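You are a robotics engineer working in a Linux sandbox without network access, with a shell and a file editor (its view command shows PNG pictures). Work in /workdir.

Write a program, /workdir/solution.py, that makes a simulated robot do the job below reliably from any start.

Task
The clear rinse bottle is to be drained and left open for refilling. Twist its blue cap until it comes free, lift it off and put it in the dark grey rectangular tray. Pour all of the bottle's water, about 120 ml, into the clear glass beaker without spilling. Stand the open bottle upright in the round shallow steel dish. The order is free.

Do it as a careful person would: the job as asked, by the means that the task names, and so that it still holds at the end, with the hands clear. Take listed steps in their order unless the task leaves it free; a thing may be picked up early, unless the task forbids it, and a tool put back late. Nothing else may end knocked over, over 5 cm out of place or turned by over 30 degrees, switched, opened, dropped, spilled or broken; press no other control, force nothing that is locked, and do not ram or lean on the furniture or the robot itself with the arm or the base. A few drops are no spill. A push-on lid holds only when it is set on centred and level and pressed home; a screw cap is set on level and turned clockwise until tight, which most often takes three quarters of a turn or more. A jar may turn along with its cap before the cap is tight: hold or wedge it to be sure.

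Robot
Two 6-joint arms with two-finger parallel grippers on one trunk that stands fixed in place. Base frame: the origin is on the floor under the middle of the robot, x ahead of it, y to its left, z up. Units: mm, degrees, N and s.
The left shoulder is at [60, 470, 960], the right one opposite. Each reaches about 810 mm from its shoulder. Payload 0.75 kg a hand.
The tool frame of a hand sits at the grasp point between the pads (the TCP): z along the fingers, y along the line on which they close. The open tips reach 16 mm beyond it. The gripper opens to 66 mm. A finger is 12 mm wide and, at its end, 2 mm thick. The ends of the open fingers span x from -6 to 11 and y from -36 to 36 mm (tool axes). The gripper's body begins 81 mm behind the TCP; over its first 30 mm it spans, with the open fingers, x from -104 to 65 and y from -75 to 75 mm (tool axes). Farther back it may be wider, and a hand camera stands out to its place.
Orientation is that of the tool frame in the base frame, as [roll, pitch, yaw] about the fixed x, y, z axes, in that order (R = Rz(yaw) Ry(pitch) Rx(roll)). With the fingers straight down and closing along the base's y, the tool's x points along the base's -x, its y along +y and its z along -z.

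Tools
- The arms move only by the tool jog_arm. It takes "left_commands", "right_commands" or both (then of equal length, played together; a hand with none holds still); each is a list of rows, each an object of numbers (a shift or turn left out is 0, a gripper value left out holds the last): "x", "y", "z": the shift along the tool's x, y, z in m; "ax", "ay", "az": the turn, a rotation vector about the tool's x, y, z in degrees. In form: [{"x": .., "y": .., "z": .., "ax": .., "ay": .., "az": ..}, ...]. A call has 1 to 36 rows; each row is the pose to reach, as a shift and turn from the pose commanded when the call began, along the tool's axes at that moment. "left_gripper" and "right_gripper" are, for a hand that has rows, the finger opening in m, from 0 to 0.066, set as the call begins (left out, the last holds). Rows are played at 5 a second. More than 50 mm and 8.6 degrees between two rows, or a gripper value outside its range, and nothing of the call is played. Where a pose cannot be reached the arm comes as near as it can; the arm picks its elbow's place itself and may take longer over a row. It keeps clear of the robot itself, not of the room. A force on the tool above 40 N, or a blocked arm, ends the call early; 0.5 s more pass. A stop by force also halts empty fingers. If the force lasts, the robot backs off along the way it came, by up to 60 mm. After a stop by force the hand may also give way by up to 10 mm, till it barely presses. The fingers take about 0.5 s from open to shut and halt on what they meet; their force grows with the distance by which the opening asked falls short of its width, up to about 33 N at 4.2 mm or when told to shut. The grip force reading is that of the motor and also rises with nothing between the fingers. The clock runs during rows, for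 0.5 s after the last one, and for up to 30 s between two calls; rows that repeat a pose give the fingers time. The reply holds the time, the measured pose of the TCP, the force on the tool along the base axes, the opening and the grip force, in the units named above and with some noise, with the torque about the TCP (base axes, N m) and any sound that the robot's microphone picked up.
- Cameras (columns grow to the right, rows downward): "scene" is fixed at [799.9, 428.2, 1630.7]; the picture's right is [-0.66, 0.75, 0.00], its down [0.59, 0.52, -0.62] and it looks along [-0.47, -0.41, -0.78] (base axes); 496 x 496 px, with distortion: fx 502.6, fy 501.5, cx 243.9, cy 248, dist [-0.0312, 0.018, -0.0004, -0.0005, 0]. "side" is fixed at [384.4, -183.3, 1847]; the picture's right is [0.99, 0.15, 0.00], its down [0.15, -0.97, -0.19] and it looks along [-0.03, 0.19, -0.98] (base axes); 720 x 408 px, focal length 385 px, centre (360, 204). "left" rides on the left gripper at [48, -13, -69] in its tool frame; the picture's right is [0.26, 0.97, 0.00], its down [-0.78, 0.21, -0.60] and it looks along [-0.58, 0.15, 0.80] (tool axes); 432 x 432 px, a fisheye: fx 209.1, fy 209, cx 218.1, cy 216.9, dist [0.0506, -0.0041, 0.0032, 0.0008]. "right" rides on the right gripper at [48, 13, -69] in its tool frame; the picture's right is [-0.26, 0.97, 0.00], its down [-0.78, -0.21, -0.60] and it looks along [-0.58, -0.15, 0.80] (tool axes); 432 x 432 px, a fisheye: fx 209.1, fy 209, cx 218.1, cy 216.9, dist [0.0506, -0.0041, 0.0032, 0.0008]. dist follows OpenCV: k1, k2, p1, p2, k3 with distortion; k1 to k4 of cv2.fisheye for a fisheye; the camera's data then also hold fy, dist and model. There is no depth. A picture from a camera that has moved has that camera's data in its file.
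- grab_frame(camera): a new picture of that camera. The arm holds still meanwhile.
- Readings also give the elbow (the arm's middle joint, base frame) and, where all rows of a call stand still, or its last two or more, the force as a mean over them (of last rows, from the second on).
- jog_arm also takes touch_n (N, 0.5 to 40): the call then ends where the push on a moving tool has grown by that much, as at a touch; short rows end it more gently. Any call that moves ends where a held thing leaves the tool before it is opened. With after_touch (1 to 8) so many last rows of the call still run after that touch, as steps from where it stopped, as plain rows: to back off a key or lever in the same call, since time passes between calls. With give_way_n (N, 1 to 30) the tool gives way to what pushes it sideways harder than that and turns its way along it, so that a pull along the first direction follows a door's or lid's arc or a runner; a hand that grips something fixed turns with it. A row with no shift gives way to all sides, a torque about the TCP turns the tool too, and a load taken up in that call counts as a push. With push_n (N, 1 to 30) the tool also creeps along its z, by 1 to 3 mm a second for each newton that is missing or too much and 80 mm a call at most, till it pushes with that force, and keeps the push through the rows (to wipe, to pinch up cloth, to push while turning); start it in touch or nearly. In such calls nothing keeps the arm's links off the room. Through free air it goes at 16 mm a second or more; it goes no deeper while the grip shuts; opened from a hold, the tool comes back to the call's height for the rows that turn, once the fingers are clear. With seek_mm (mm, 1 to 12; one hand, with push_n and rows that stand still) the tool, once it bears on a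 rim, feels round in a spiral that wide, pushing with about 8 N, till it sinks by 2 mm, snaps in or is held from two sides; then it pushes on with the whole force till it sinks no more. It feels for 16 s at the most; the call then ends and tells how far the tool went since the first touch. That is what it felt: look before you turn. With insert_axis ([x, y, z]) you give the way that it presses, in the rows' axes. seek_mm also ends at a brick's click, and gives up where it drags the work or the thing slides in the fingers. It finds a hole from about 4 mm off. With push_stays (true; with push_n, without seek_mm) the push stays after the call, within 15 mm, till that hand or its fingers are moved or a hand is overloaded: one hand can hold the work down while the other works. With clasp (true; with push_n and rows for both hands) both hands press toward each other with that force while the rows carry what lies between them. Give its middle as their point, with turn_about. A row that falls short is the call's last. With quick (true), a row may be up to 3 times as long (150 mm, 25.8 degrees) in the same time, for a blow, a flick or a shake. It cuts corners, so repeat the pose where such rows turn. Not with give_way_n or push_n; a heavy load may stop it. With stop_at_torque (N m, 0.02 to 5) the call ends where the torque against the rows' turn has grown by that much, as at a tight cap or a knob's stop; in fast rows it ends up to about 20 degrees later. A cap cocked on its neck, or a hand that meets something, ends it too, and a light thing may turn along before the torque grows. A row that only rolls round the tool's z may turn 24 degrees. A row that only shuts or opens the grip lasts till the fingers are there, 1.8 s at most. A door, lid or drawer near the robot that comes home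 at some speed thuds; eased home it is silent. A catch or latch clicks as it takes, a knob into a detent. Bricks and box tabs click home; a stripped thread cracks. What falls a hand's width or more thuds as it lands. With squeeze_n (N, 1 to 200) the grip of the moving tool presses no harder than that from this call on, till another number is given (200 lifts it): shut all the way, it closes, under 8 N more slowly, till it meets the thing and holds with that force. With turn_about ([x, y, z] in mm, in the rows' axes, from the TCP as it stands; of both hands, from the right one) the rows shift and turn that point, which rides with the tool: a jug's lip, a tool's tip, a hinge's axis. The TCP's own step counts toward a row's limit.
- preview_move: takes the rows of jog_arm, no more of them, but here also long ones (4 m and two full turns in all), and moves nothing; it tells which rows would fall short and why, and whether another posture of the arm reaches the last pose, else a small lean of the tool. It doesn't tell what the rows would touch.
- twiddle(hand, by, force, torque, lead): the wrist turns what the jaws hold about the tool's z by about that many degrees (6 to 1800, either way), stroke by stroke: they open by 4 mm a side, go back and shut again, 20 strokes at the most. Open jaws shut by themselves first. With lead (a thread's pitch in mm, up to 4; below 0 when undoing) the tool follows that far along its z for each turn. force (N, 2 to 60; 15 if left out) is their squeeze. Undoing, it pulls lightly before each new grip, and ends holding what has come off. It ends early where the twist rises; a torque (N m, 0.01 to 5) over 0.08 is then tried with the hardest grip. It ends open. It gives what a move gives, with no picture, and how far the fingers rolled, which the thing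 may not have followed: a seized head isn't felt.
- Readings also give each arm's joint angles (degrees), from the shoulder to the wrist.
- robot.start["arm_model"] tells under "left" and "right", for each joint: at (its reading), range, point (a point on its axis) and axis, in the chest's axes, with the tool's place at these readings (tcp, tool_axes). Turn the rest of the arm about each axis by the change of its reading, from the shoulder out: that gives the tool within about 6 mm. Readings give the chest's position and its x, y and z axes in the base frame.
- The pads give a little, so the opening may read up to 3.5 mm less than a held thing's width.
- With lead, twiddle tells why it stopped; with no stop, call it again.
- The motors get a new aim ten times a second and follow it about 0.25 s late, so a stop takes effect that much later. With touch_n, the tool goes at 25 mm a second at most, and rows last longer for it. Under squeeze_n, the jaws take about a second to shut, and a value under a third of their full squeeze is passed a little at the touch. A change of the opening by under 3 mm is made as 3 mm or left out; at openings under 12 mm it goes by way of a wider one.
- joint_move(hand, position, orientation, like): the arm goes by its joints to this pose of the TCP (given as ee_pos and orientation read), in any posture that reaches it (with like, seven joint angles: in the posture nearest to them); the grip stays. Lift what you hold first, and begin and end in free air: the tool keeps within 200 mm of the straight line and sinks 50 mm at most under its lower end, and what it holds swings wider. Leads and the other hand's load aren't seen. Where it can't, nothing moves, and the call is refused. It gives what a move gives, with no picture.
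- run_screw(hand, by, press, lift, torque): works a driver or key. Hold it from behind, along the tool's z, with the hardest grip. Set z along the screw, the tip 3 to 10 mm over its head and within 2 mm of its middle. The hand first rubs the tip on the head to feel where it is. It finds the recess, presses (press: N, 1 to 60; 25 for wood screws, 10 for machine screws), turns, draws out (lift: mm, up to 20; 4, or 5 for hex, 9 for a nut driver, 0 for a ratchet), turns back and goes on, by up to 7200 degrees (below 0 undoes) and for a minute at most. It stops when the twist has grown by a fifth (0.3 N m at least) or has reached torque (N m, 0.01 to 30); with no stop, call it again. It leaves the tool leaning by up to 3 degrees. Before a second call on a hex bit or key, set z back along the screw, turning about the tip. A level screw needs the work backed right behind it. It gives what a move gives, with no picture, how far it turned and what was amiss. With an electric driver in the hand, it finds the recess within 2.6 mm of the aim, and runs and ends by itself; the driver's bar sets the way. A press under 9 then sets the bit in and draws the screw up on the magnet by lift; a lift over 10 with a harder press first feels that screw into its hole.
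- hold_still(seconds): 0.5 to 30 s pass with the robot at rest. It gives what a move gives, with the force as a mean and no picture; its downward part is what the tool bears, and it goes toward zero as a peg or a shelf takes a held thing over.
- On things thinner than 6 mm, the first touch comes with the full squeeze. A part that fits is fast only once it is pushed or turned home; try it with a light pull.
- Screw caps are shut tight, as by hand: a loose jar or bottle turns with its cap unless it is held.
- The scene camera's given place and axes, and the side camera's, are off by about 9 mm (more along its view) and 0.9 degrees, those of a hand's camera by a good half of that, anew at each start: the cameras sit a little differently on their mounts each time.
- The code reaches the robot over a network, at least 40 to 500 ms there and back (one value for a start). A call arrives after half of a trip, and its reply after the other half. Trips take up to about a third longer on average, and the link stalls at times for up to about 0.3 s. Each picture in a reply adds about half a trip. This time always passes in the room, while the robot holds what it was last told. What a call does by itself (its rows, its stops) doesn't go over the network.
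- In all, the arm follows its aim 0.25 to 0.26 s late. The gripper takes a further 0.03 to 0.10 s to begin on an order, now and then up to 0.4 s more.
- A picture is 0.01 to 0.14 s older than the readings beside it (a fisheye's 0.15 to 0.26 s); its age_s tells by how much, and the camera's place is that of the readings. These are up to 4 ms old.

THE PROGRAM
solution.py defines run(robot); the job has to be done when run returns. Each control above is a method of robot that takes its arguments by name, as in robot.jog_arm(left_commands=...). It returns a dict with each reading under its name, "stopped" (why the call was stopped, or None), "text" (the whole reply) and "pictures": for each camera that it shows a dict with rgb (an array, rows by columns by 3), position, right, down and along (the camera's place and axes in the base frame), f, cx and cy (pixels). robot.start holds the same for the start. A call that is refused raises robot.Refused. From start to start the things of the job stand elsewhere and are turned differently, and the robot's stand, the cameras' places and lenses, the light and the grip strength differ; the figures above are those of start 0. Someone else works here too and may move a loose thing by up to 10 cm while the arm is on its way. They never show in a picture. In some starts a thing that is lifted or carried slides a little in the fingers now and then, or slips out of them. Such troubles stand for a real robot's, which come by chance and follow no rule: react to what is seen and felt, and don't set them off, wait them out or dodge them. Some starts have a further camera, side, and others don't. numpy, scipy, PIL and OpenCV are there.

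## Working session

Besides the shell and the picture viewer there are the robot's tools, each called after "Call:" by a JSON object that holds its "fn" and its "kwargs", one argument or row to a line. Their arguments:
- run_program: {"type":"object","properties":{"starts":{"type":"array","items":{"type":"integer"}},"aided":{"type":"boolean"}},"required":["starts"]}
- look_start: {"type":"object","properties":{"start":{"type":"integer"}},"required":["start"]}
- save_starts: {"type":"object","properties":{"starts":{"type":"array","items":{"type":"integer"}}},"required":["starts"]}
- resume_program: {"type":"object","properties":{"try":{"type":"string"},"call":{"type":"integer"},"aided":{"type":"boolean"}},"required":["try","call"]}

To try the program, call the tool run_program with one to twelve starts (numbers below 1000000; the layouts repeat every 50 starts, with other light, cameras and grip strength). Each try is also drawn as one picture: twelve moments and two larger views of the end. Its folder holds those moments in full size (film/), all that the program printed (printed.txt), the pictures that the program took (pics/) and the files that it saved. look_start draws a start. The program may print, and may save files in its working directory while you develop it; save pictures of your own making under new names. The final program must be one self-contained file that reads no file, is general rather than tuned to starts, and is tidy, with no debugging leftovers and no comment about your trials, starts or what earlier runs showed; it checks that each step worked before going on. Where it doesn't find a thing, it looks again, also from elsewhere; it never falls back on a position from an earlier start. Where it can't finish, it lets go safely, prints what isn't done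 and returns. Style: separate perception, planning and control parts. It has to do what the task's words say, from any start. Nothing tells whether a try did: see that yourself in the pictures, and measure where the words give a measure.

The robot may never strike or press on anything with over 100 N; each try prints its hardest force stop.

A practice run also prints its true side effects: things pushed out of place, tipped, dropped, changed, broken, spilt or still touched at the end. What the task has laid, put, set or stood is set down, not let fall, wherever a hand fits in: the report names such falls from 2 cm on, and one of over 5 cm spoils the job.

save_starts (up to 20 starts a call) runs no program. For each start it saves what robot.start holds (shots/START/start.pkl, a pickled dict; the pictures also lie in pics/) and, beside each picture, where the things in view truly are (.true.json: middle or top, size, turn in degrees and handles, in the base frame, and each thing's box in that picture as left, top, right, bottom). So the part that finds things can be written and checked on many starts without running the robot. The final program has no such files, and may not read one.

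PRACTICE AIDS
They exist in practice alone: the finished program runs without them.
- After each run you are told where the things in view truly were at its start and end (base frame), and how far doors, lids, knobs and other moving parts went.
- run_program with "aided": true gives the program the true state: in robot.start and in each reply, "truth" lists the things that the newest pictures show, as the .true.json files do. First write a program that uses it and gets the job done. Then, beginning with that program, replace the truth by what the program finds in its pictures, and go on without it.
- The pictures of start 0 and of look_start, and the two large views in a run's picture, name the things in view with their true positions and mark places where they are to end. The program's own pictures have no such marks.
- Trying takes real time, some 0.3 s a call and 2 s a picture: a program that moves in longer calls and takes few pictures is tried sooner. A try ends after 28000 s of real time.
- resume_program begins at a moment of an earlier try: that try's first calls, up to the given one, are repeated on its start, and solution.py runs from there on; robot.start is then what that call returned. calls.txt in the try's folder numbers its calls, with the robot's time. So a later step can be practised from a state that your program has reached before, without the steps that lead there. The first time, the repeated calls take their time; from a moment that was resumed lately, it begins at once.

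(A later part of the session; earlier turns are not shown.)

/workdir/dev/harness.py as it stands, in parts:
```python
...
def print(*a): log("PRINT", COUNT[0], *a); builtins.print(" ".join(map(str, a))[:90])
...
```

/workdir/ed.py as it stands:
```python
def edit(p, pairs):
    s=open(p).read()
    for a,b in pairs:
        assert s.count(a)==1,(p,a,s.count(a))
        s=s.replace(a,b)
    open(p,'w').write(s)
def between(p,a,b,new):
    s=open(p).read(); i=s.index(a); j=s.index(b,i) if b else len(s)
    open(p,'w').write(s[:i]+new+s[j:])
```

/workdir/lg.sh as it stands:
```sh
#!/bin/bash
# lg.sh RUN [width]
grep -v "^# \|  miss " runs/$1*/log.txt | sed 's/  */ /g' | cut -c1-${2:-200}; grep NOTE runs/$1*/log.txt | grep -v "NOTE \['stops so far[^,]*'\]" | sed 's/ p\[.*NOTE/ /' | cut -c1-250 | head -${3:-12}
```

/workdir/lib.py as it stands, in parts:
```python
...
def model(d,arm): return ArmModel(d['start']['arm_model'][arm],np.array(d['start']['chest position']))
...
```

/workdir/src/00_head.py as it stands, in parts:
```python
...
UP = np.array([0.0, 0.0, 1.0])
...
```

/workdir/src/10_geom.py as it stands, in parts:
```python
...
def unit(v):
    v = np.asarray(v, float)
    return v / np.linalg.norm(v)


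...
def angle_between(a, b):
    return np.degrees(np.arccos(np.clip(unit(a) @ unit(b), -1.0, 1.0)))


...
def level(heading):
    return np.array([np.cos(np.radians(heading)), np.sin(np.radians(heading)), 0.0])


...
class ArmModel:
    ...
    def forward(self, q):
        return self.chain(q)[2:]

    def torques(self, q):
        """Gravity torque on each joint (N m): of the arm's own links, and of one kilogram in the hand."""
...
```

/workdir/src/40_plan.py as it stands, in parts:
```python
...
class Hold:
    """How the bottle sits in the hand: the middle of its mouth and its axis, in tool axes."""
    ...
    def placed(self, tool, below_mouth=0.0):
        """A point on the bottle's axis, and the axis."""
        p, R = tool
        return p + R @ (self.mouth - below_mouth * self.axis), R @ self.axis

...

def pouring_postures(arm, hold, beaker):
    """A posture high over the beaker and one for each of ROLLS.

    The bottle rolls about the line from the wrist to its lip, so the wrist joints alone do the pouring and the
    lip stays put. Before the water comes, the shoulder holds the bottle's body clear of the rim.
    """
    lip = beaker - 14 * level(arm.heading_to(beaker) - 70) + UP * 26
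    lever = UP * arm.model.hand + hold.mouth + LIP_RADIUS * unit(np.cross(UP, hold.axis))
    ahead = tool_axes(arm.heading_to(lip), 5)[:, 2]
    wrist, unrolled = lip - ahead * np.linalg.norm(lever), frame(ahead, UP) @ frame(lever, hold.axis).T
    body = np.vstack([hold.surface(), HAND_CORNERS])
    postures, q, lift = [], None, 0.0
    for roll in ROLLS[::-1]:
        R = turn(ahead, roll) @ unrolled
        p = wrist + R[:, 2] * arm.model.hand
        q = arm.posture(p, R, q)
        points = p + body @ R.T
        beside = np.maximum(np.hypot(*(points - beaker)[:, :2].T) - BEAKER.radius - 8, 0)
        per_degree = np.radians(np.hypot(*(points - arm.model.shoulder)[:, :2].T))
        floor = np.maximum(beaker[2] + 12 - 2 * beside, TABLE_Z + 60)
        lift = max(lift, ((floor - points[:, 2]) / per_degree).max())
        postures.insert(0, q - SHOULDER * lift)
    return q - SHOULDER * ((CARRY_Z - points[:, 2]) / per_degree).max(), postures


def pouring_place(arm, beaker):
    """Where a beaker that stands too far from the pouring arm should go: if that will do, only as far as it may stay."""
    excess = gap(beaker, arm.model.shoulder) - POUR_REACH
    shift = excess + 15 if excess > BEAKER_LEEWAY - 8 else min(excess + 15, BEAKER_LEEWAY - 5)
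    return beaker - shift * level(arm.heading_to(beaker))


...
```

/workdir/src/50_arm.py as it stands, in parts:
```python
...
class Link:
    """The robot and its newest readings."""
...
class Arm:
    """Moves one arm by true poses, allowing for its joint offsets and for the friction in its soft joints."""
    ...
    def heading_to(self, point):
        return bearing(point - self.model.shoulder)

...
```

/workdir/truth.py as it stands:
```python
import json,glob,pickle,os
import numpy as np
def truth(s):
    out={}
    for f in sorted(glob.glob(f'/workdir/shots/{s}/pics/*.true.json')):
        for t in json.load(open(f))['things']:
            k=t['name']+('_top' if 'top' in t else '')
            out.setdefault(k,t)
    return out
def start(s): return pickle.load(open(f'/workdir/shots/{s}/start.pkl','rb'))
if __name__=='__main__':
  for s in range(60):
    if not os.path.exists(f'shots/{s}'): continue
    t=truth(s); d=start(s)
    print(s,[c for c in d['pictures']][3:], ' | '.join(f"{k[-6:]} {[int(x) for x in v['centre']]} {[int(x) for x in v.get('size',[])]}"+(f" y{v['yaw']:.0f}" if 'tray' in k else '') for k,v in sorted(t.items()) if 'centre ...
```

View /workdir/view/a.png

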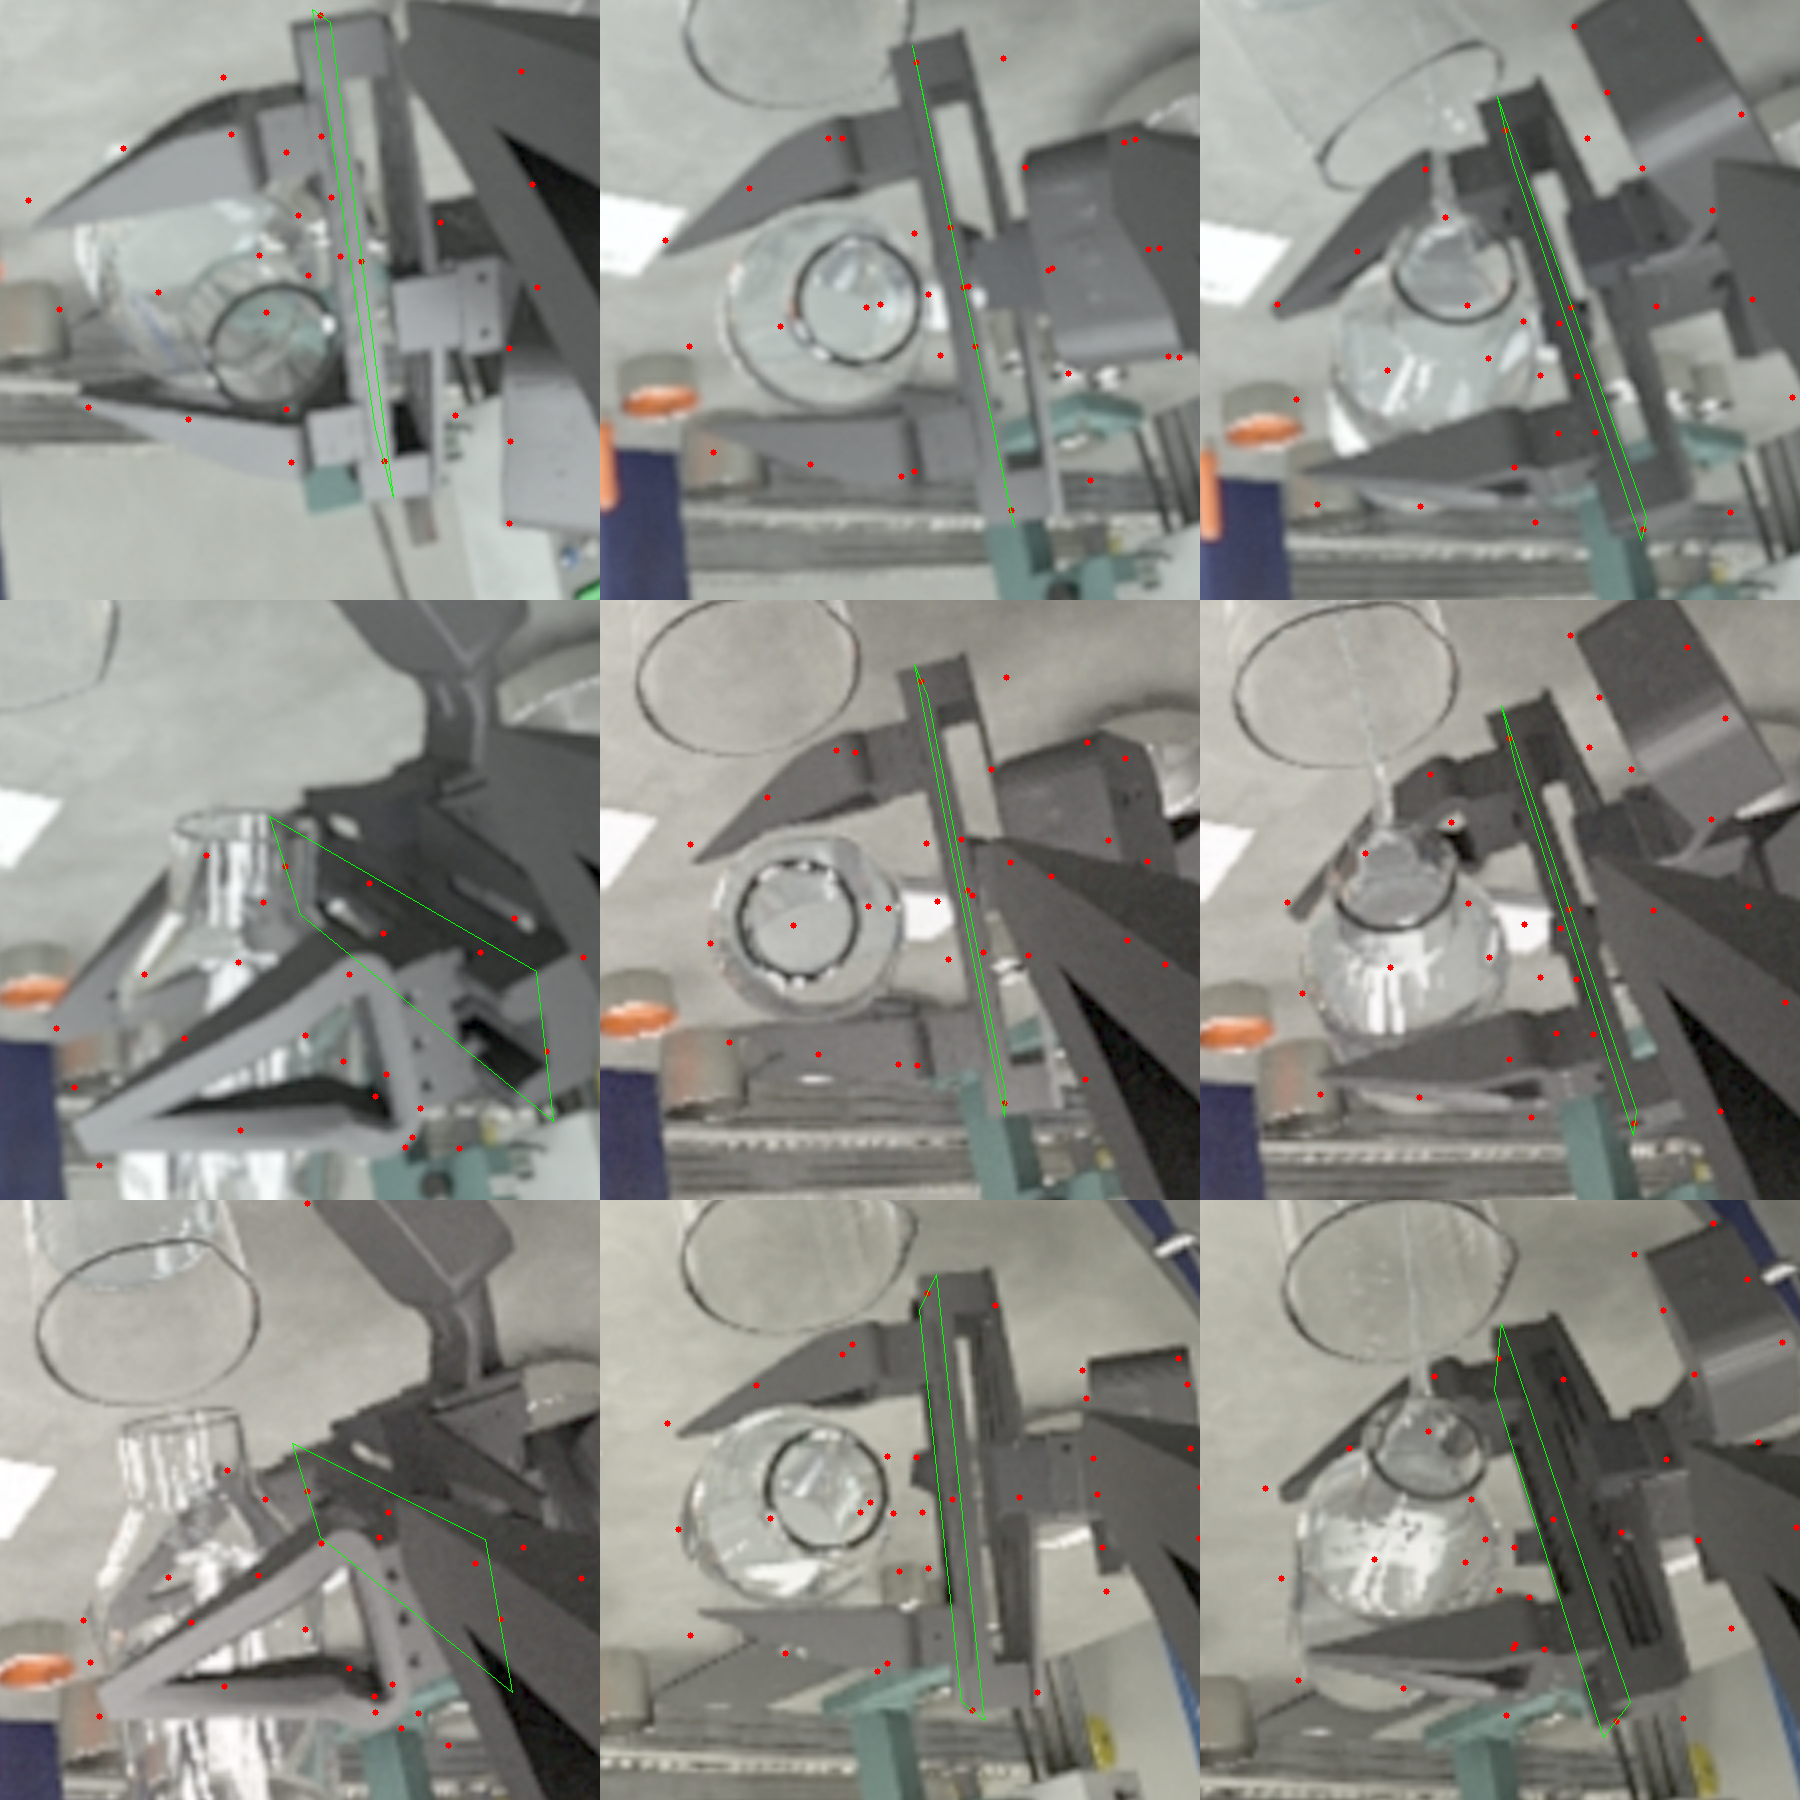

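```bash
cd /workdir && python3 - <<'E'
from ed import *
between('src/40_plan.py','HAND_CORNERS =','\n\nclass Hold','''HAND_CORNERS = np.array([[x, y, z] for x, half, z in (
    (4, 38, 16), (4, 48, -17), (-24, 55, -50), (20, 60, -50), (-28, 75, -74), (-4, 75, -74), (20, 75, -74),
    (-28, 75, -98), (20, 75, -111), (-66, 21, -96), (-102, 21, -96), (-111, 21, -117), (52, 24, -66), (65, 24, -80),
    (40, 40, -150), (45, 45, -200)) for y in np.linspace(-half, half, 5)], float)
''')
E
cat > t_pour.py <<'E'
from lib import *
from truth import start as start_of
exec(open('src/50_arm.py').read())
class Rb: start=start_of(0)
L=Link(Rb); arm=Arm(L,'left')
np.set_printoptions(precision=0)
src=open('src/40_plan.py').read()
def variant(dip,side):
    g=dict(globals()); s=src[src.index('def pouring_postures'):src.index('def pouring_place')].replace("arm.heading_to(lip), 5)",f"arm.heading_to(lip), {dip})").replace("- 70)",f"- {side})")
    exec(s,g); return g['pouring_postures']
for b in ([404,-106,875.],[340,0,875.]):
  b=np.array(b)
  for mouth,axis in (([-53,0,-38],[-1,0,-.2]),([-48,0,-44],[-1,0,-.25]),([-42,0,-52],[-1,0,-.33])):
    h=Hold((np.zeros(3),np.eye(3)),np.array(mouth,float),60); h.axis=unit(axis)
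    for dip,side in ((5,70),(12,70),(12,50),(20,70),(20,50)):
        high,P=variant(dip,side)(arm,h,b); out=[]
        for i in (4,6,8,12,17):
            m,a=h.placed(arm.model.forward(P[i])); lip=m-18*unit(UP-a*a[2])-b; d=level(arm.heading_to(b)-90)
            out.append(f"{angle_between(a,UP):.0f}:{np.array([lip@d,lip@np.cross(UP,d),lip[2]])}")
        own,held=arm.model.torques(P[4])
        print(b[:2],mouth,dip,side,*out,P[0][4:6],P[-1][4:6],'%.2f'%(own[1]+.77*.2*held[1]))
E
python3 t_pour.py
```

```text
[ 404. -106.] [-53, 0, -38] 5 70 70:[-13.  -3.  65.] 80:[-13.  -4.  61.] 90:[-13.  -4.  50.] 110:[-13.  -5.  34.] 135:[-13.  -6.  34.] [ 34. -33.] [ 11. -53.] 10.97
[ 404. -106.] [-53, 0, -38] 12 70 72:[-14.  -1.  53.] 81:[-13.  -2.  50.] 91:[-13.  -2.  36.] 111:[-13.  -3.  26.] 135:[-13.  -3.  26.] [ 45. -25.] [ 12. -43.] 10.96
[ 404. -106.] [-53, 0, -38] 12 50 72:[-11.  -5.  53.] 81:[-11.  -6.  47.] 91:[-11.  -7.  34.] 111:[-11.  -8.  26.] 135:[-11.  -8.  26.] [ 44. -26.] [ 12. -44.] 10.87
[ 404. -106.] [-53, 0, -38] 20 70 73:[-14.   1.  49.] 83:[-14.   1.  38.] 92:[-14.  -1.  26.] 111:[-13.  -1.  26.] 134:[-13.  -0.  26.] [ 70. -19.] [ 16. -32.] 10.97
[ 404. -106.] [-53, 0, -38] 20 50 73:[-12.  -3.  43.] 83:[-11.  -4.  34.] 92:[-11.  -5.  25.] 111:[-11.  -5.  26.] 134:[-10.  -4.  26.] [ 68. -19.] [ 16. -33.] 10.90
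[ 404. -106.] [-48, 0, -44] 5 70 70:[-13.  -4.  73.] 80:[-13.  -4.  73.] 90:[-13.  -4.  66.] 110:[-13.  -5.  44.] 135:[-13.  -5.  44.] [ 34. -32.] [ 10. -51.] 11.11
[ 404. -106.] [-48, 0, -44] 12 70 71:[-13.  -1.  62.] 81:[-13.  -2.  59.] 91:[-13.  -2.  50.] 110:[-13.  -3.  28.] 135:[-13.  -2.  28.] [ 45. -25.] [ 11. -42.] 11.09
[ 404. -106.] [-48, 0, -44] 12 50 71:[-11.  -6.  53.] 81:[-11.  -6.  51.] 91:[-11.  -6.  48.] 110:[-11.  -7.  26.] 135:[-11.  -7.  26.] [ 44. -25.] [ 11. -42.] 11.02
[ 404. -106.] [-48, 0, -44] 20 70 72:[-14.   1.  50.] 81:[-14.   1.  48.] 91:[-13.   0.  43.] 110:[-13.  -0.  26.] 133:[-12.   1.  25.] [ 70. -18.] [ 15. -30.] 11.12
[ 404. -106.] [-48, 0, -44] 20 50 72:[-11.  -3.  50.] 81:[-11.  -4.  48.] 91:[-11.  -4.  41.] 110:[-11.  -5.  26.] 133:[-10.  -3.  25.] [ 67. -19.] [ 15. -31.] 11.04
[ 404. -106.] [-42, 0, -52] 5 70 70:[-13.  -4.  79.] 80:[-13.  -4.  72.] 90:[-13.  -4.  71.] 110:[-13.  -4.  54.] 135:[-13.  -3.  54.] [ 33. -31.] [  9. -49.] 11.28
[ 404. -106.] [-42, 0, -52] 12 70 70:[-13.  -2.  69.] 80:[-13.  -2.  69.] 90:[-13.  -2.  68.] 109:[-13.  -2.  40.] 133:[-13.  -0.  40.] [ 44. -24.] [ 10. -39.] 11.27
[ 404. -106.] [-42, 0, -52] 12 50 70:[-11.  -6.  69.] 80:[-11.  -6.  69.] 90:[-11.  -6.  66.] 109:[-11.  -6.  40.] 133:[-10.  -5.  30.] [ 43. -24.] [ 10. -40.] 11.18
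[ 404. -106.] [-42, 0, -52] 20 70 70:[-13.   1.  63.] 80:[-13.   1.  61.] 89:[-13.   1.  54.] 108:[-13.   0.  34.] 131:[-12.   2.  25.] [ 69. -17.] [ 14. -28.] 11.29
[ 404. -106.] [-42, 0, -52] 20 50 70:[-11.  -4.  54.] 80:[-11.  -4.  53.] 89:[-11.  -4.  47.] 108:[-10.  -4.  36.] 131:[-9. -2. 25.] [ 67. -18.] [ 14. -29.] 11.22
[340.   0.] [-53, 0, -38] 5 70 70:[-13.  -3.  66.] 80:[-13.  -3.  61.] 90:[-13.  -4.  50.] 110:[-13.  -5.  34.] 135:[-13.  -6.  34.] [ 24. -50.] [  9. -72.] 8.55
[340.   0.] [-53, 0, -38] 12 70 72:[-14.  -1.  53.] 81:[-13.  -1.  50.] 91:[-13.  -2.  36.] 111:[-13.  -3.  26.] 135:[-13.  -3.  26.] [ 28. -40.] [ 10. -62.] 8.49
[340.   0.] [-53, 0, -38] 12 50 72:[-11.  -5.  54.] 81:[-11.  -6.  47.] 91:[-11.  -7.  34.] 111:[-11.  -8.  26.] 135:[-11.  -8.  26.] [ 28. -41.] [  9. -62.] 8.41
[340.   0.] [-53, 0, -38] 20 70 73:[-14.   2.  49.] 83:[-14.   1.  38.] 92:[-14.  -0.  26.] 111:[-13.  -1.  26.] 134:[-13.  -0.  26.] [ 38. -30.] [ 11. -49.] 8.45
[340.   0.] [-53, 0, -38] 20 50 73:[-12.  -3.  44.] 83:[-12.  -4.  34.] 92:[-11.  -5.  25.] 111:[-11.  -5.  26.] 134:[-10.  -4.  26.] [ 37. -30.] [ 11. -50.] 8.38
[340.   0.] [-48, 0, -44] 5 70 70:[-13.  -3.  74.] 80:[-13.  -4.  74.] 90:[-13.  -4.  67.] 110:[-13.  -4.  44.] 135:[-13.  -5.  44.] [ 23. -49.] [  8. -70.] 8.67
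[340.   0.] [-48, 0, -44] 12 70 71:[-13.  -1.  63.] 81:[-13.  -1.  59.] 91:[-13.  -2.  50.] 110:[-13.  -3.  28.] 135:[-13.  -2.  28.] [ 27. -40.] [  9. -60.] 8.61
[340.   0.] [-48, 0, -44] 12 50 71:[-11.  -5.  54.] 81:[-11.  -6.  52.] 91:[-11.  -6.  48.] 110:[-11.  -7.  26.] 135:[-11.  -7.  26.] [ 27. -41.] [  9. -61.] 8.56
[340.   0.] [-48, 0, -44] 20 70 72:[-14.   1.  50.] 81:[-14.   1.  48.] 91:[-13.   0.  43.] 110:[-13.  -0.  26.] 133:[-12.   1.  25.] [ 36. -30.] [ 10. -48.] 8.60
[340.   0.] [-48, 0, -44] 20 50 72:[-11.  -3.  50.] 81:[-11.  -3.  48.] 91:[-11.  -4.  41.] 110:[-11.  -5.  26.] 133:[-10.  -3.  25.] [ 36. -30.] [ 10. -49.] 8.52
[340.   0.] [-42, 0, -52] 5 70 70:[-13.  -4.  80.] 80:[-13.  -4.  72.] 90:[-13.  -4.  72.] 110:[-13.  -4.  54.] 135:[-13.  -3.  54.] [ 22. -49.] [  7. -68.] 8.84
[340.   0.] [-42, 0, -52] 12 70 70:[-13.  -2.  69.] 80:[-13.  -2.  69.] 90:[-13.  -2.  69.] 109:[-13.  -2.  41.] 133:[-13.  -0.  40.] [ 26. -40.] [  8. -58.] 8.79
[340.   0.] [-42, 0, -52] 12 50 70:[-11.  -6.  69.] 80:[-11.  -6.  69.] 90:[-11.  -6.  67.] 109:[-11.  -6.  40.] 133:[-10.  -5.  30.] [ 26. -40.] [  8. -59.] 8.70
[340.   0.] [-42, 0, -52] 20 70 70:[-13.   1.  64.] 80:[-13.   1.  62.] 89:[-13.   1.  54.] 108:[-13.   1.  34.] 131:[-12.   2.  25.] [ 35. -30.] [  9. -47.] 8.75
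[340.   0.] [-42, 0, -52] 20 50 70:[-11.  -3.  55.] 80:[-11.  -3.  54.] 89:[-11.  -4.  48.] 108:[-10.  -4.  36.] 131:[-9. -2. 25.] [ 34. -30.] [  9. -47.] 8.70
```

```bash
cd /workdir && ./lg.sh 022_start16 170 | cut -c1-170 | head -60; grep -A14 "^# 98 " runs/022_start11/log.txt | cut -c1-200 | head -30
```

```text
STEP survey 0 0.0
 FOLD 1 left 52 9.0 [ 0. -7.1 0. 11.4 0. -4.3 0. ]
 seen 5 capped bottle [501.8 -33.7 909.3] q0.99 shown0.78 sur 0.3 inf NEW -> [501.7 -33.5 909.5] err [-5.3 -3.5]
 seen 5 dish [416.5 239.1 822. ] q0.75 shown1.00 sur 0.0 inf NEW -> [416.5 239.1 822. ] err [-9.5 -1.9]
 seen 7 capped bottle [510.4 -33.3 905.5] q0.96 shown1.00 sur 0.9 1.7 -> [506.9 -30.8 909.4] err [-0.1 -0.8]
 seen 7 beaker [ 343.3 -113.9 874.7] q0.76 shown1.00 sur 0.1 inf NEW -> [ 343.2 -113.7 875. ] err [-2.8 0.3]
 seen 8 tray [ 362.1 -305.9 803. ] q0.98 shown1.00 sur 0.4 inf NEW -> [ 362.1 -305.9 804. ] err [-3.9 -1.9]
 seen 8 beaker [ 343.4 -114.1 875.2] q0.92 shown1.00 sur 0.0 0.1 -> [ 343.4 -113.9 875. ] err [-2.6 0.1]
 seen 10 dish [426.2 244.8 826.5] q0.75 shown1.00 sur 1.0 1.0 -> [426. 244.4 822.2] err [-0. 3.4]
 seen 13 capped bottle [511.3 -31.5 908.6] q1.00 shown1.00 sur 0.4 0.6 -> [510.6 -31.8 909.3] err [ 3.6 -1.8]
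 seen 13 beaker [ 346.4 -116.3 875.5] q0.94 shown1.00 sur 0.2 0.6 -> [ 346.7 -116. 874.9] err [ 0.7 -2. ]
 seen 13 tray [ 368.3 -307.1 801.2] q1.00 shown0.61 sur 0.4 1.0 -> [ 365.5 -306.1 804. ] err [-0.5 -2.1]
 seen 15 beaker [ 347.3 -116.9 874.2] q0.92 shown1.00 sur 0.3 1.3 -> [ 347.1 -116.4 874.8] err [ 1.1 -2.4]
 seen 17 tray [ 364.8 -309.7 804.7] q0.96 shown1.00 sur 0.1 0.8 -> [ 364.7 -308.6 804.1] err [-1.3 -4.6]
 seen 17 beaker [ 349.5 -120.1 876.2] q0.94 shown1.00 sur 0.3 2.3 -> [ 347.9 -117.2 874.6] err [ 1.9 -3.2]
STEP take_bottle 18 23.9
 seen 20 capped bottle [520.4 -24. 911.1] q0.95 shown1.00 sur 1.0 4.5 NEW -> [521.6 -24.4 909.8] err [14.6 5.6]
 seen 23 capped bottle [518.6 -22.3 910.2] q0.93 shown1.00 sur 1.2 2.0 -> [517.9 -22. 910.1] err [10.9 8. ]
 seen 26 capped bottle [518.4 -22.9 910.9] q0.81 shown1.00 sur 0.9 1.2 -> [518.8 -22.7 910.1] err [11.8 7.3]
 TRUTH 33 lab bottle table [507. -30. 848.] -> left [ 14.5 -14.3 -21.2] tilt 0 w 63.4 65.9
STEP unscrew 34 53.6
 refit capped bottle q1.00 left over [ -4.7 -13.8 -1.6] slid 0.0
 TRUTH 38 lab bottle left [ 14.5 -14.3 -21.2] -> left [ 14.5 -12.1 -17.2] tilt 0 w 63.4 65.9
 refit capped bottle q1.00 left over [0.5 0.4 0.2] slid 0.0
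cap_lifts [ 0.4 -0.1 12.6] [ 0.1 -0.3 0.8] 45.7
STEP stow_cap 71 148.6
 TRUTH 73 lab bottle left [ 14.5 -12.1 -17.2] -> left [ 12.4 -9.2 -21.5] tilt 1 w 63.4 45.7
cap in hand [ 1.3 -1.2 11.7] 0.9141515096028646 0.6101694915254238 1.55502105970691
 seen 75 tray [ 367.2 -303. 803.8] q0.97 shown0.65 sur 0.1 1.2 -> [ 366. -304. 803.9] err [-0. -0.]
cap in hand [ 1.2 -1.1 11.5] 0.970388684953962 0.5932203389830508 3.159856322758967
 seen 77 tray [ 367.8 -302.7 804.9] q0.96 shown0.57 sur 0.4 0.9 -> [ 367.2 -303.2 803.9] err [1.2 0.8]
cap let go [-0.8 0.5 0.1] 0.8599801790916314
 seen 86 tray [ 367.3 -302.3 805. ] q0.96 shown1.00 sur 0.3 0.6 -> [ 367.2 -303. 804. ] err [1.2 1. ]
 seen 86 loose cap [ 367.3 -302. 805.3] q1.00 shown1.00 sur 2.8 3.0 -> [ 369.1 -301.5 795.5] err [2.1 1.5]
STEP pour 87 186.6
 TRUTH 89 lab bottle left [ 12.4 -9.2 -21.5] -> left [ 5.8 -8.2 -23.6] tilt 50 w 63.4 65.5
 LIP 91 tilt 50 50 fwd/side/up [-14.1 -9.1 134.3] mouth err [ 2.3 -2.6 -7.6]
 seen 91 beaker [ 342.4 -118. 878.1] q0.94 shown1.00 sur 1.3 1.8 -> [ 344.1 -115.5 874.3] err [-1.9 -1.5]
 refit open bottle q0.73 left over [-1.9 6. -2.5] slid 0.0
 rim [-1.7 -2.5 3.5] mouth q0.73
 LIP 93 tilt 61 61 fwd/side/up [-8.3 0.5 53.7] mouth err [-0.2 -0.3 -1.2]
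 seen 93 beaker [ 343. -118.7 876.6] q0.79 shown1.00 sur 0.6 1.7 -> [ 342.7 -117. 874.2] err [-4.3 -4. ]
 refit open bottle q0.86 left over [-1.3 -1.4 0.5] slid 0.0
 rim [ 0.3 -1.7 2.4] mouth q0.86
 LIP 95 tilt 66 66 fwd/side/up [-12. 0.1 54.6] mouth err [-1.9 -3.3 -2.1]
 seen 95 beaker [ 342.6 -119.4 876.1] q0.77 shown1.00 sur 0.4 1.3 -> [ 342.6 -117.7 874.3] err [-4.4 -4.7]
 refit open bottle q0.79 left over [ 0.6 -0.4 0.1] slid 0.0
 rim [-0. -1.7 1.9] mouth q0.79
 TRUTH 96 lab bottle left [ 5.8 -8.2 -23.6] -> left [ 8.9 -3.8 -23.6] tilt 71 w 63.4 65.5
 TRUTH 97 lab beaker table [ 346. -114. 827.] -> table [ 352. -110. 829.] tilt 3 w 63.4 65.5
 LIP 98 tilt 90 91 fwd/side/up [ 1.1 -3.4 42.1] mouth err [ 3.1 -0.9 -6.8]
 TRUTH 99 lab bottle left [ 8.9 -3.8 -23.6] -> left [ 4.3 1.1 -24.2] tilt 115 w 63.4 65.5
 TRUTH 99 lab beaker table [ 352. -110. 829.] -> table [ 351. -112. 827.] tilt 0 w 63.4 65.5
 LIP 102 tilt 135 135 fwd/side/up [ 8. -8.9 28. ] mouth err [11.4 3. -5.8]
 TRUTH 103 lab bottle left [ 4.3 1.1 -24.2] -> left [ 8.2 -4.5 -23.8] tilt 71 w 63.4 65.5
 TRUTH 103 lab beaker table [ 351. -112. 827.] -> table [ 348. -117. 827.] tilt 0 w 63.4 65.5
 TRUTH 107 lab bottle left [ 8.2 -4.5 -23.8] -> left [ 14.8 -7.5 -18.7] tilt 0 w 63.4 65.5
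STEP stand_bottle 108 254.4
 TRUTH 109 lab bottle left [ 14.8 -7.5 -18.7] -> left [ 12.4 -6.4 -23.5] tilt 0 w 63.4 65.5
 TRUTH 119 lab bottle left [ 12.4 -6.4 -23.5] -> table [425. 247. 862.] tilt 0 w 65.9 65.5
# 98 jog_arm  209.3  r n6 p[391.7 -145.1 876.1] q[44.4 26.1 0.0 88.9 0.0 63.0 -1.3] F[5.9 4.7 -1.6] w0.0 g26.1 
     miss [ 0.9 -0.2  0.7] [ 0.1 -0.  -0.1] at [ 387.6 -158.1  879.9]
# 99 jog_arm  210.9  r n5 p[391.7 -144.6 869.7] q[44.4 26.5 0.0 89.7 0.1 61.5 -1.3] F[-0.1 0.3 -1.0] w0.0 g26.4 
     miss [0.7 0.  1.8] [ 0.3 -0.2 -0.2] at [ 387.4 -157.9  873. ]
# 100 jog_arm  212.5  r n5 p[391.0 -145.6 863.9] q[44.4 27.0 0.0 90.0 0.0 60.9 -1.3] F[-5.2 -4.8 -3.6] w0.0 g25.5 
     miss [ 0.6 -0.5  0.5] [ 0.1 -0.1 -0.1] at [ 387.3 -158.4  867.7]
# 101 jog_arm  214.1  r n5 p[390.4 -145.6 860.6] q[44.4 27.2 0.0 90.5 0.1 60.3 -1.3] F[-5.8 -5.7 -2.2] w0.0 g25.9 
     miss [-0.4 -1.1  0.6] [ 0.1  0.  -0.2] at [ 386.3 -159.   863.8]
# 102 jog_arm  215.7  r n5 p[391.3 -145.5 855.0] q[44.4 27.9 0.0 90.4 -0.1 59.8 -1.3] F[-0.3 0.1 -2.6] w0.0 g26.2 
     miss [ 0.8 -0.8 -0.5] [-0.1 -0.  -0.1] at [ 387.5 -158.7  858.7]
# 103 jog_arm  217.3  r n5 p[391.2 -144.4 852.2] q[44.5 28.2 0.0 90.6 0.1 59.2 -1.2] F[-3.7 -3.9 -3.6] w0.0 g25.7 
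     miss [0.1 0.5 0.2] [ 0.1  0.  -0.2] at [ 386.8 -157.4  855.4]
# 104 jog_arm  218.8  r n5 p[391.4 -144.4 849.8] q[44.5 28.3 0.0 90.9 0.0 58.6 -1.4] F[5.6 4.2 -1.1] w0.0 g25.6 
     miss [0.4 0.3 2.1] [ 0.2 -0.2  0. ] at [ 387.1 -157.6  853.3]
# 105 jog_arm  220.4  r n5 p[391.5 -144.6 844.2] q[44.5 29.0 0.0 90.9 0.0 58.1 -1.4] F[-1.0 -2.9 -3.1] w0.0 g25.4 
```

```bash
cd /workdir && cat t_cal.py | head -60; ./lg.sh 022_start11 170 | sed -n '/STEP pour/,$p' | cut -c1-150 | head -50; grep "^# 9[0-8] \|^# 1[12][0-9] " runs/022_start11/log.txt | cut -c1-150 | grep -v "w66"
```

```text
from lib import *
import copy
runs=sys.argv[1:] or ['013_start5']+[f'014_start{i}' for i in (0,1,2,3,4,6,9,10)]
SHP={'cap':CAP,'lab beaker':BEAKER,'steel parts dish':DISH,'cap tray':TRAY}
obs=[]; models=[]
for ri,run in enumerate(runs):
    D=pickle.load(open(f'runs/{run}/shots.pkl','rb')); st=D['start']; S=D['shots']
    M={h:ArmModel(st['arm_model'][h],np.array(st['chest position'],float)) for h in ('left','right')}
    mounts={h:[s for s in S if s['cam']==h][-1]['mount'] for h in M}; errs={h:[s for s in S if s['cam']==h][-1]['errors'] for h in M}
    models.append((M,mounts,errs))
    T0={}
    for s in S[::-1]: T0.update(s['truth'])
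    for s in S:
        if s['cam']=='scene' or s['step'] not in ('survey','take_bottle','stow_cap','pour'): continue
        h=s['cam']; e=Eye(M[h]); e.mount=mounts[h]; e.errors=errs[h].copy(); q=np.array(s['read'][h+'_joint angles'],float)
        v=View(s['pic']); v.origin,v.axes=e.pose(q); v.hide_fingers(*M[h].forward(q+e.errors[:7]),s['read'][h+'_width'])
        for n,sh in SHP.items():
            if n=='cap' and s['step'] not in ('survey','take_bottle'): continue
            t=T0[n]; c=at_height(t['centre'],sh.z); way=v.origin-c
            if np.linalg.norm(way)>420 or unit(way)[2]<sh.steepness or not v.sees(c)[0]: continue
            g=Sighting(sh,v,c,turn(UP,t['yaw']) if sh is TRAY else np.eye(3),(9,6,3,2))
            if g.shown<0.85 or g.quality<sh.doubt: continue
            local=(g.place-v.origin)@v.axes
            obs.append(dict(ri=ri,h=h,q=q,n=n,c=c,local=local,spread=v.axes.T@g.spread@v.axes+np.outer(local,local)*0.006**2+np.eye(3)*(0.5+sh.blur**2),qual=g.quality,step=s['step'],call=s['n']))
names=list(SHP)
def res(x,full=False):
    sc=x[:4]; dz=x[4:8]; E=x[8:].reshape(-1,2,13); out=[]; raw=[]
    for o in obs:
        M,mo,_=models[o['ri']]; e=Eye(M[o['h']]); e.mount=mo[o['h']]; e.errors=E[o['ri'],int(o['h']=='right')]
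        org,ax=e.pose(o['q']); k=names.index(o['n']); m=o['local']*(1+sc[k]/100)-(o['c']+UP*dz[k]-org)@ax
        out.append(o['L']@m); raw.append(ax@m)
    if full: return np.array(raw)
    return np.r_[np.concatenate(out),(E/Eye.SPREAD).ravel(),dz/3]
for o in obs: o['L']=np.linalg.cholesky(np.linalg.inv(o['spread'])).T
x=np.r_[np.zeros(8),np.concatenate([np.r_[m[2]['left'],m[2]['right']] for m in models])]
from scipy.sparse import lil_matrix
Sp=lil_matrix((3*len(obs)+len(x)-4,len(x)),dtype=int)
for i,o in enumerate(obs):
    Sp[3*i:3*i+3,:8]=1; k=8+26*o['ri']+13*(o['h']=='right'); Sp[3*i:3*i+3,k:k+13]=1
for i in range(len(x)-8): Sp[3*len(obs)+i,8+i]=1
for i in range(4): Sp[3*len(obs)+len(x)-8+i,4+i]=1
f=least_squares(res,x,jac_sparsity=Sp,loss='soft_l1',max_nfev=25,x_scale='jac')
np.set_printoptions(precision=2)
print(len(obs),'scale %',dict(zip(names,f.x[:4].round(2))),'dz',f.x[4:8]); raw=res(f.x,True)
for n in names:
    for h in ('left','right'):
        k=[i for i,o in enumerate(obs) if o['n']==n and o['h']==h]
        if k: print(n,h,len(k),'mean',raw[k].mean(0),'sd',raw[k].std(0),'q',np.mean([obs[i]['qual'] for i in k]).round(2))
E=f.x[8:].reshape(-1,2,13); np.set_printoptions(precision=1)
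for r,e,m in zip(runs,E,models): print(r,'L',e[0][:10],'R',e[1][:10])
print('mean',E.mean(0),'\nsd',E.std(0))
STEP pour 85 181.1
STEP move_beaker 87 189.2
 seen 89 beaker [ 389.4 -175.3 872.2] q0.92 shown1.00 sur 0.7 2.0 -> [ 389. -177.5 874.2] err [-6. -8.5]
 seen 91 beaker [ 389.2 -179.5 875.5] q0.93 shown0.88 sur 0.2 1.3 -> [ 388.4 -178.8 874.2] err [-6.6 -9.8]
 TRUTH 93 lab beaker table [ 395. -169. 827.] -> table [417. -78. 827.] tilt 0 w 61.4 31.7
PRINT 105 pour: nothing was felt under the held thing
STEP recover 105 220.4
 FOLD 108 right 57 9.0 [ 0. -3.7 0. 6. 0. -2.3 0. ]
STEP pour 114 239.2
STEP move_beaker 116 242.8
 seen 120 beaker [411. -88.2 878.7] q0.94 shown1.00 sur 1.0 inf NEW -> [412.4 -87.1 875.2] err [-4.6 -9.1]
 seen 122 beaker [413.3 -91.4 873.9] q0.92 shown1.00 sur 0.4 2.4 -> [412.3 -89.9 875.2] err [ -4.7 -11.9]
 seen 124 beaker [415.9 -88.2 876.5] q0.90 shown0.88 sur 0.6 1.6 -> [415. -88.3 875.2] err [ -2. -10.3]
 TRUTH 129 lab beaker table [417. -78. 827.] -> table [417. -82. 828.] tilt 0 w 61.4 3.2
 TRUTH 130 lab beaker table [417. -82. 828.] -> table [417. -82. 841.] tilt 0 w 61.4 3.2
 TRUTH 131 lab beaker table [417. -82. 841.] -> table [ 368. -126. 842.] tilt 1 w 61.4 3.2
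 TRUTH 132 lab beaker table [ 368. -126. 842.] -> table [ 367. -126. 835.] tilt 1 w 61.4 3.2
 TRUTH 133 lab beaker table [ 367. -126. 835.] -> table [ 367. -127. 829.] tilt 1 w 61.4 3.2
 seen 139 beaker [ 361.7 -134.8 879.9] q0.94 shown1.00 sur 1.5 1.6 -> [ 362.3 -134.5 875.4] err [-4.7 -7.5]
 FOLD 139 right 57 9.0 [ 0. -3.5 0. 5.7 0. -2.2 0. ]
STEP pour 142 284.0
 TRUTH 143 lab bottle left [ 15.1 6.9 -22.8] -> left [ 19.3 5.1 -22.7] tilt 29 w 61.4 65.9
 LIP 146 tilt 50 50 fwd/side/up [-14.7 -7.3 125.5] mouth err [-3.7 -9.9 2.8]
 seen 146 beaker [ 361.3 -137.8 876.2] q0.86 shown1.00 sur 0.1 2.4 -> [ 363.2 -135. 874.9] err [-3.8 -8. ]
 refit open bottle q0.74 left over [ 3.3 -3.2 -1.1] slid 0.0
 rim [-2. -2.9 1.7] mouth q0.74
 TRUTH 147 lab bottle left [ 19.3 5.1 -22.7] -> left [ 18.8 0. -22.3] tilt 61 w 61.4 65.9
 LIP 148 tilt 61 61 fwd/side/up [-7.6 1.3 55.7] mouth err [-1.1 -5.6 -2. ]
 seen 148 beaker [ 363.4 -139. 877. ] q0.70 shown1.00 sur 0.6 1.8 -> [ 363.9 -136.3 875. ] err [-3.1 -9.3]
 refit open bottle q0.90 left over [-0.2 -0.1 1.2] slid 0.0
 rim [-0.5 -2.6 2. ] mouth q0.90
 LIP 150 tilt 65 66 fwd/side/up [-9.2 0.6 52.9] mouth err [-1. -7.1 -2.2]
 seen 150 beaker [ 363.2 -139.1 877. ] q0.78 shown1.00 sur 0.7 1.3 -> [ 363.6 -137.2 875.1] err [ -3.4 -10.2]
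 refit open bottle q0.87 left over [ 0.9 -0.4 -0.1] slid 0.0
 rim [-0.4 -1.9 2. ] mouth q0.87
 LIP 153 tilt 90 91 fwd/side/up [-6.5 -1.5 41.5] mouth err [ 1.3 -6. -2.4]
 TRUTH 154 lab bottle left [ 18.8 0. -22.3] -> left [ 16.8 -4.6 -23.3] tilt 115 w 61.4 65.9
 LIP 157 tilt 135 136 fwd/side/up [-4.5 -2.8 25. ] mouth err [ 4. -4. 2.2]
 TRUTH 158 lab bottle left [ 16.8 -4.6 -23.3] -> left [ 18.8 0.3 -22.2] tilt 70 w 61.4 65.9
 TRUTH 158 lab beaker table [ 367. -127. 829.] -> table [ 363. -131. 827.] tilt 0 w 61.4 65.9
 TRUTH 162 lab bottle left [ 18.8 0.3 -22.2] -> left [ 16.6 6.2 -22.3] tilt 2 w 61.4 65.9
STEP stand_bottle 163 350.6
 TRUTH 175 lab bottle left [ 16.6 6.2 -22.3] -> table [358. 258. 862.] tilt 0 w 65.9 65.9
 seen 179 bottle in the dish [359.4 258.4 930.4] q0.98 shown1.00 sur 0.1 inf NEW -> [359.5 258.3 930. ] err [1.5 0.3]
 seen 179 dish [355.3 248.1 823.4] q0.67 shown1.00 sur 0.3 0.4 -> [354.9 249. 822.2] err [-1.1 3. ]
STEP return_beaker 179 384.9
STEP move_beaker 180 387.2
 seen 182 beaker [ 358.1 -135.3 871.9] q0.92 shown1.00 sur 0.8 3.7 -> [ 362.2 -137.7 875. ] err [-0.8 -6.7]
 seen 184 beaker [ 359.7 -141.2 874.9] q0.91 shown0.90 sur 0.1 1.9 -> [ 360.3 -139.6 875. ] err [-2.7 -8.6]
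 TRUTH 189 lab beaker table [ 363. -131. 827.] -> table [ 363. -134. 839.] tilt 1 w 65.9 2.6
# 90 jog_arm  193.4  r n9 p[416.5 -191.6 951.0] q[38.2 19.4 0.0 84.6 -0.4 74.5 -7.8] F[-1.9 -2.8 -1.1] w65.6 g0.1 
# 91 grab_frame right   
# 92 jog_arm  195.4  r n3 p[416.8 -190.6 951.2] q[38.3 19.4 0.0 84.6 -0.4 74.3 -7.4] F[0.6 -0.3 -1.8] w31.7 g0.1 
# 93 jog_arm  197.4  r n7 p[416.4 -190.1 902.0] q[38.1 22.1 0.0 90.2 0.0 65.5 -7.6] F[5.0 5.4 0.8] w31.7 g0.1 
# 94 jog_arm  200.4  r n12 p[416.7 -192.7 866.0] q[37.9 24.9 0.0 93.2 -0.1 60.0 -7.8] F[-6.6 -6.4 -3.6] w31.7 g0.0 
# 95 jog_arm  201.8  r n3 p[417.2 -192.5 866.1] q[37.9 24.9 0.0 93.2 -0.1 59.9 -7.8] F[1.4 1.4 1.1] w0.0 g25.8 
# 96 jog_arm  204.2  r n9 p[419.1 -190.7 884.8] q[37.9 23.4 0.0 91.7 0.0 62.2 -7.8] F[9.9 6.8 0.5] w0.0 g25.5 
# 97 jog_arm  207.5  r n13 p[391.9 -145.2 884.6] q[44.4 25.2 0.0 88.7 0.0 63.6 -1.4] F[-2.2 -3.5 -1.7] w0.0 g25.7 
# 98 jog_arm  209.3  r n6 p[391.7 -145.1 876.1] q[44.4 26.1 0.0 88.9 0.0 63.0 -1.3] F[5.9 4.7 -1.6] w0.0 g26.1 
# 110 jog_arm  232.8  r n6 p[380.4 -155.1 1040.1] q[44.5 15.9 0.0 72.7 0.1 88.7 -1.4] F[3.8 4.7 1.2] w30.1 g0.0 
# 111 joint_move  234.0  r n0 p[413.6 -315.7 1095.8] q[23.6 4.4 0.0 77.8 -0.1 96.0 18.9] F[16.7 8.2 7.5] w30.1 g0.0 
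# 112 jog_arm  235.3  r n3 p[413.1 -316.7 1095.8] q[23.6 4.3 0.0 77.9 -0.1 96.1 19.1] F[16.5 8.3 7.3] w65.9 g0.1 
# 113 jog_arm  237.2  l n6 p[476.4 151.0 989.9] q[37.3 10.7 0.0 123.2 -0.7 -30.6 1.8] F[-1.0 -1.5 -4.7] w61.4 g32.9 
# 114 jog_arm  239.2  l n6 p[460.9 163.6 990.6] q[37.3 7.8 0.0 127.7 -0.5 -32.3 1.8] F[3.1 -2.2 -3.1] w61.4 g32.4 
# 115 jog_arm  241.0  l n6 p[477.7 150.6 987.5] q[37.2 11.2 0.0 123.1 -1.0 -30.9 2.0] F[5.6 -6.3 -5.6] w61.4 g32.8 
# 116 jog_arm  242.8  l n6 p[460.9 163.3 991.4] q[37.4 7.6 0.0 127.6 -0.2 -32.2 1.4] F[4.3 -2.5 -3.8] w61.4 g33.2 
# 117 joint_move  243.9  r n0 p[398.8 -163.4 1027.2] q[42.2 17.8 0.0 72.4 0.0 87.4 -3.1] F[-13.6 -12.2 -5.6] w65.9 g0.1 
# 118 grab_frame right   
# 119 joint_move  245.4  r n0 p[360.4 -118.6 1067.7] q[49.4 5.6 0.0 84.3 0.2 68.5 -3.5] F[13.1 13.4 6.6] w65.9 g0.0 
# 120 grab_frame right   
# 121 joint_move  247.5  r n0 p[401.8 -85.6 1030.7] q[48.3 22.3 0.0 65.8 0.0 78.7 -3.6] F[-14.6 -15.7 -8.0] w65.9 g0.1 
# 122 grab_frame right   
# 123 jog_arm  250.6  r n10 p[443.0 -98.8 952.9] q[44.0 36.1 0.0 56.7 0.2 84.7 -7.7] F[13.6 13.5 4.7] w65.9 g0.0 
# 124 grab_frame right   
# 125 jog_arm  252.4  r n3 p[443.1 -98.8 952.7] q[44.0 36.1 0.0 56.8 0.2 84.6 -7.7] F[10.5 10.6 0.6] w32.0 g0.1 
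# 126 jog_arm  254.4  r n7 p[443.8 -98.4 903.1] q[44.1 37.9 0.0 63.1 0.0 76.6 -7.2] F[1.0 0.6 -2.0] w32.0 g0.1 
# 127 jog_arm  256.0  r n5 p[442.5 -99.0 903.2] q[44.1 38.1 0.0 62.8 0.1 77.3 -7.2] F[-12.2 -11.4 -5.7] w32.0 g0.1 
# 128 jog_arm  259.0  r n12 p[443.2 -98.1 867.4] q[44.1 40.0 0.0 66.3 0.0 71.5 -7.2] F[10.4 8.2 -0.3] w32.0 g0.0 
# 129 jog_arm  260.4  r n3 p[443.0 -98.2 867.4] q[44.1 40.0 0.0 66.4 0.0 71.5 -7.2] F[8.7 8.4 0.4] w3.2 g32.5 
```

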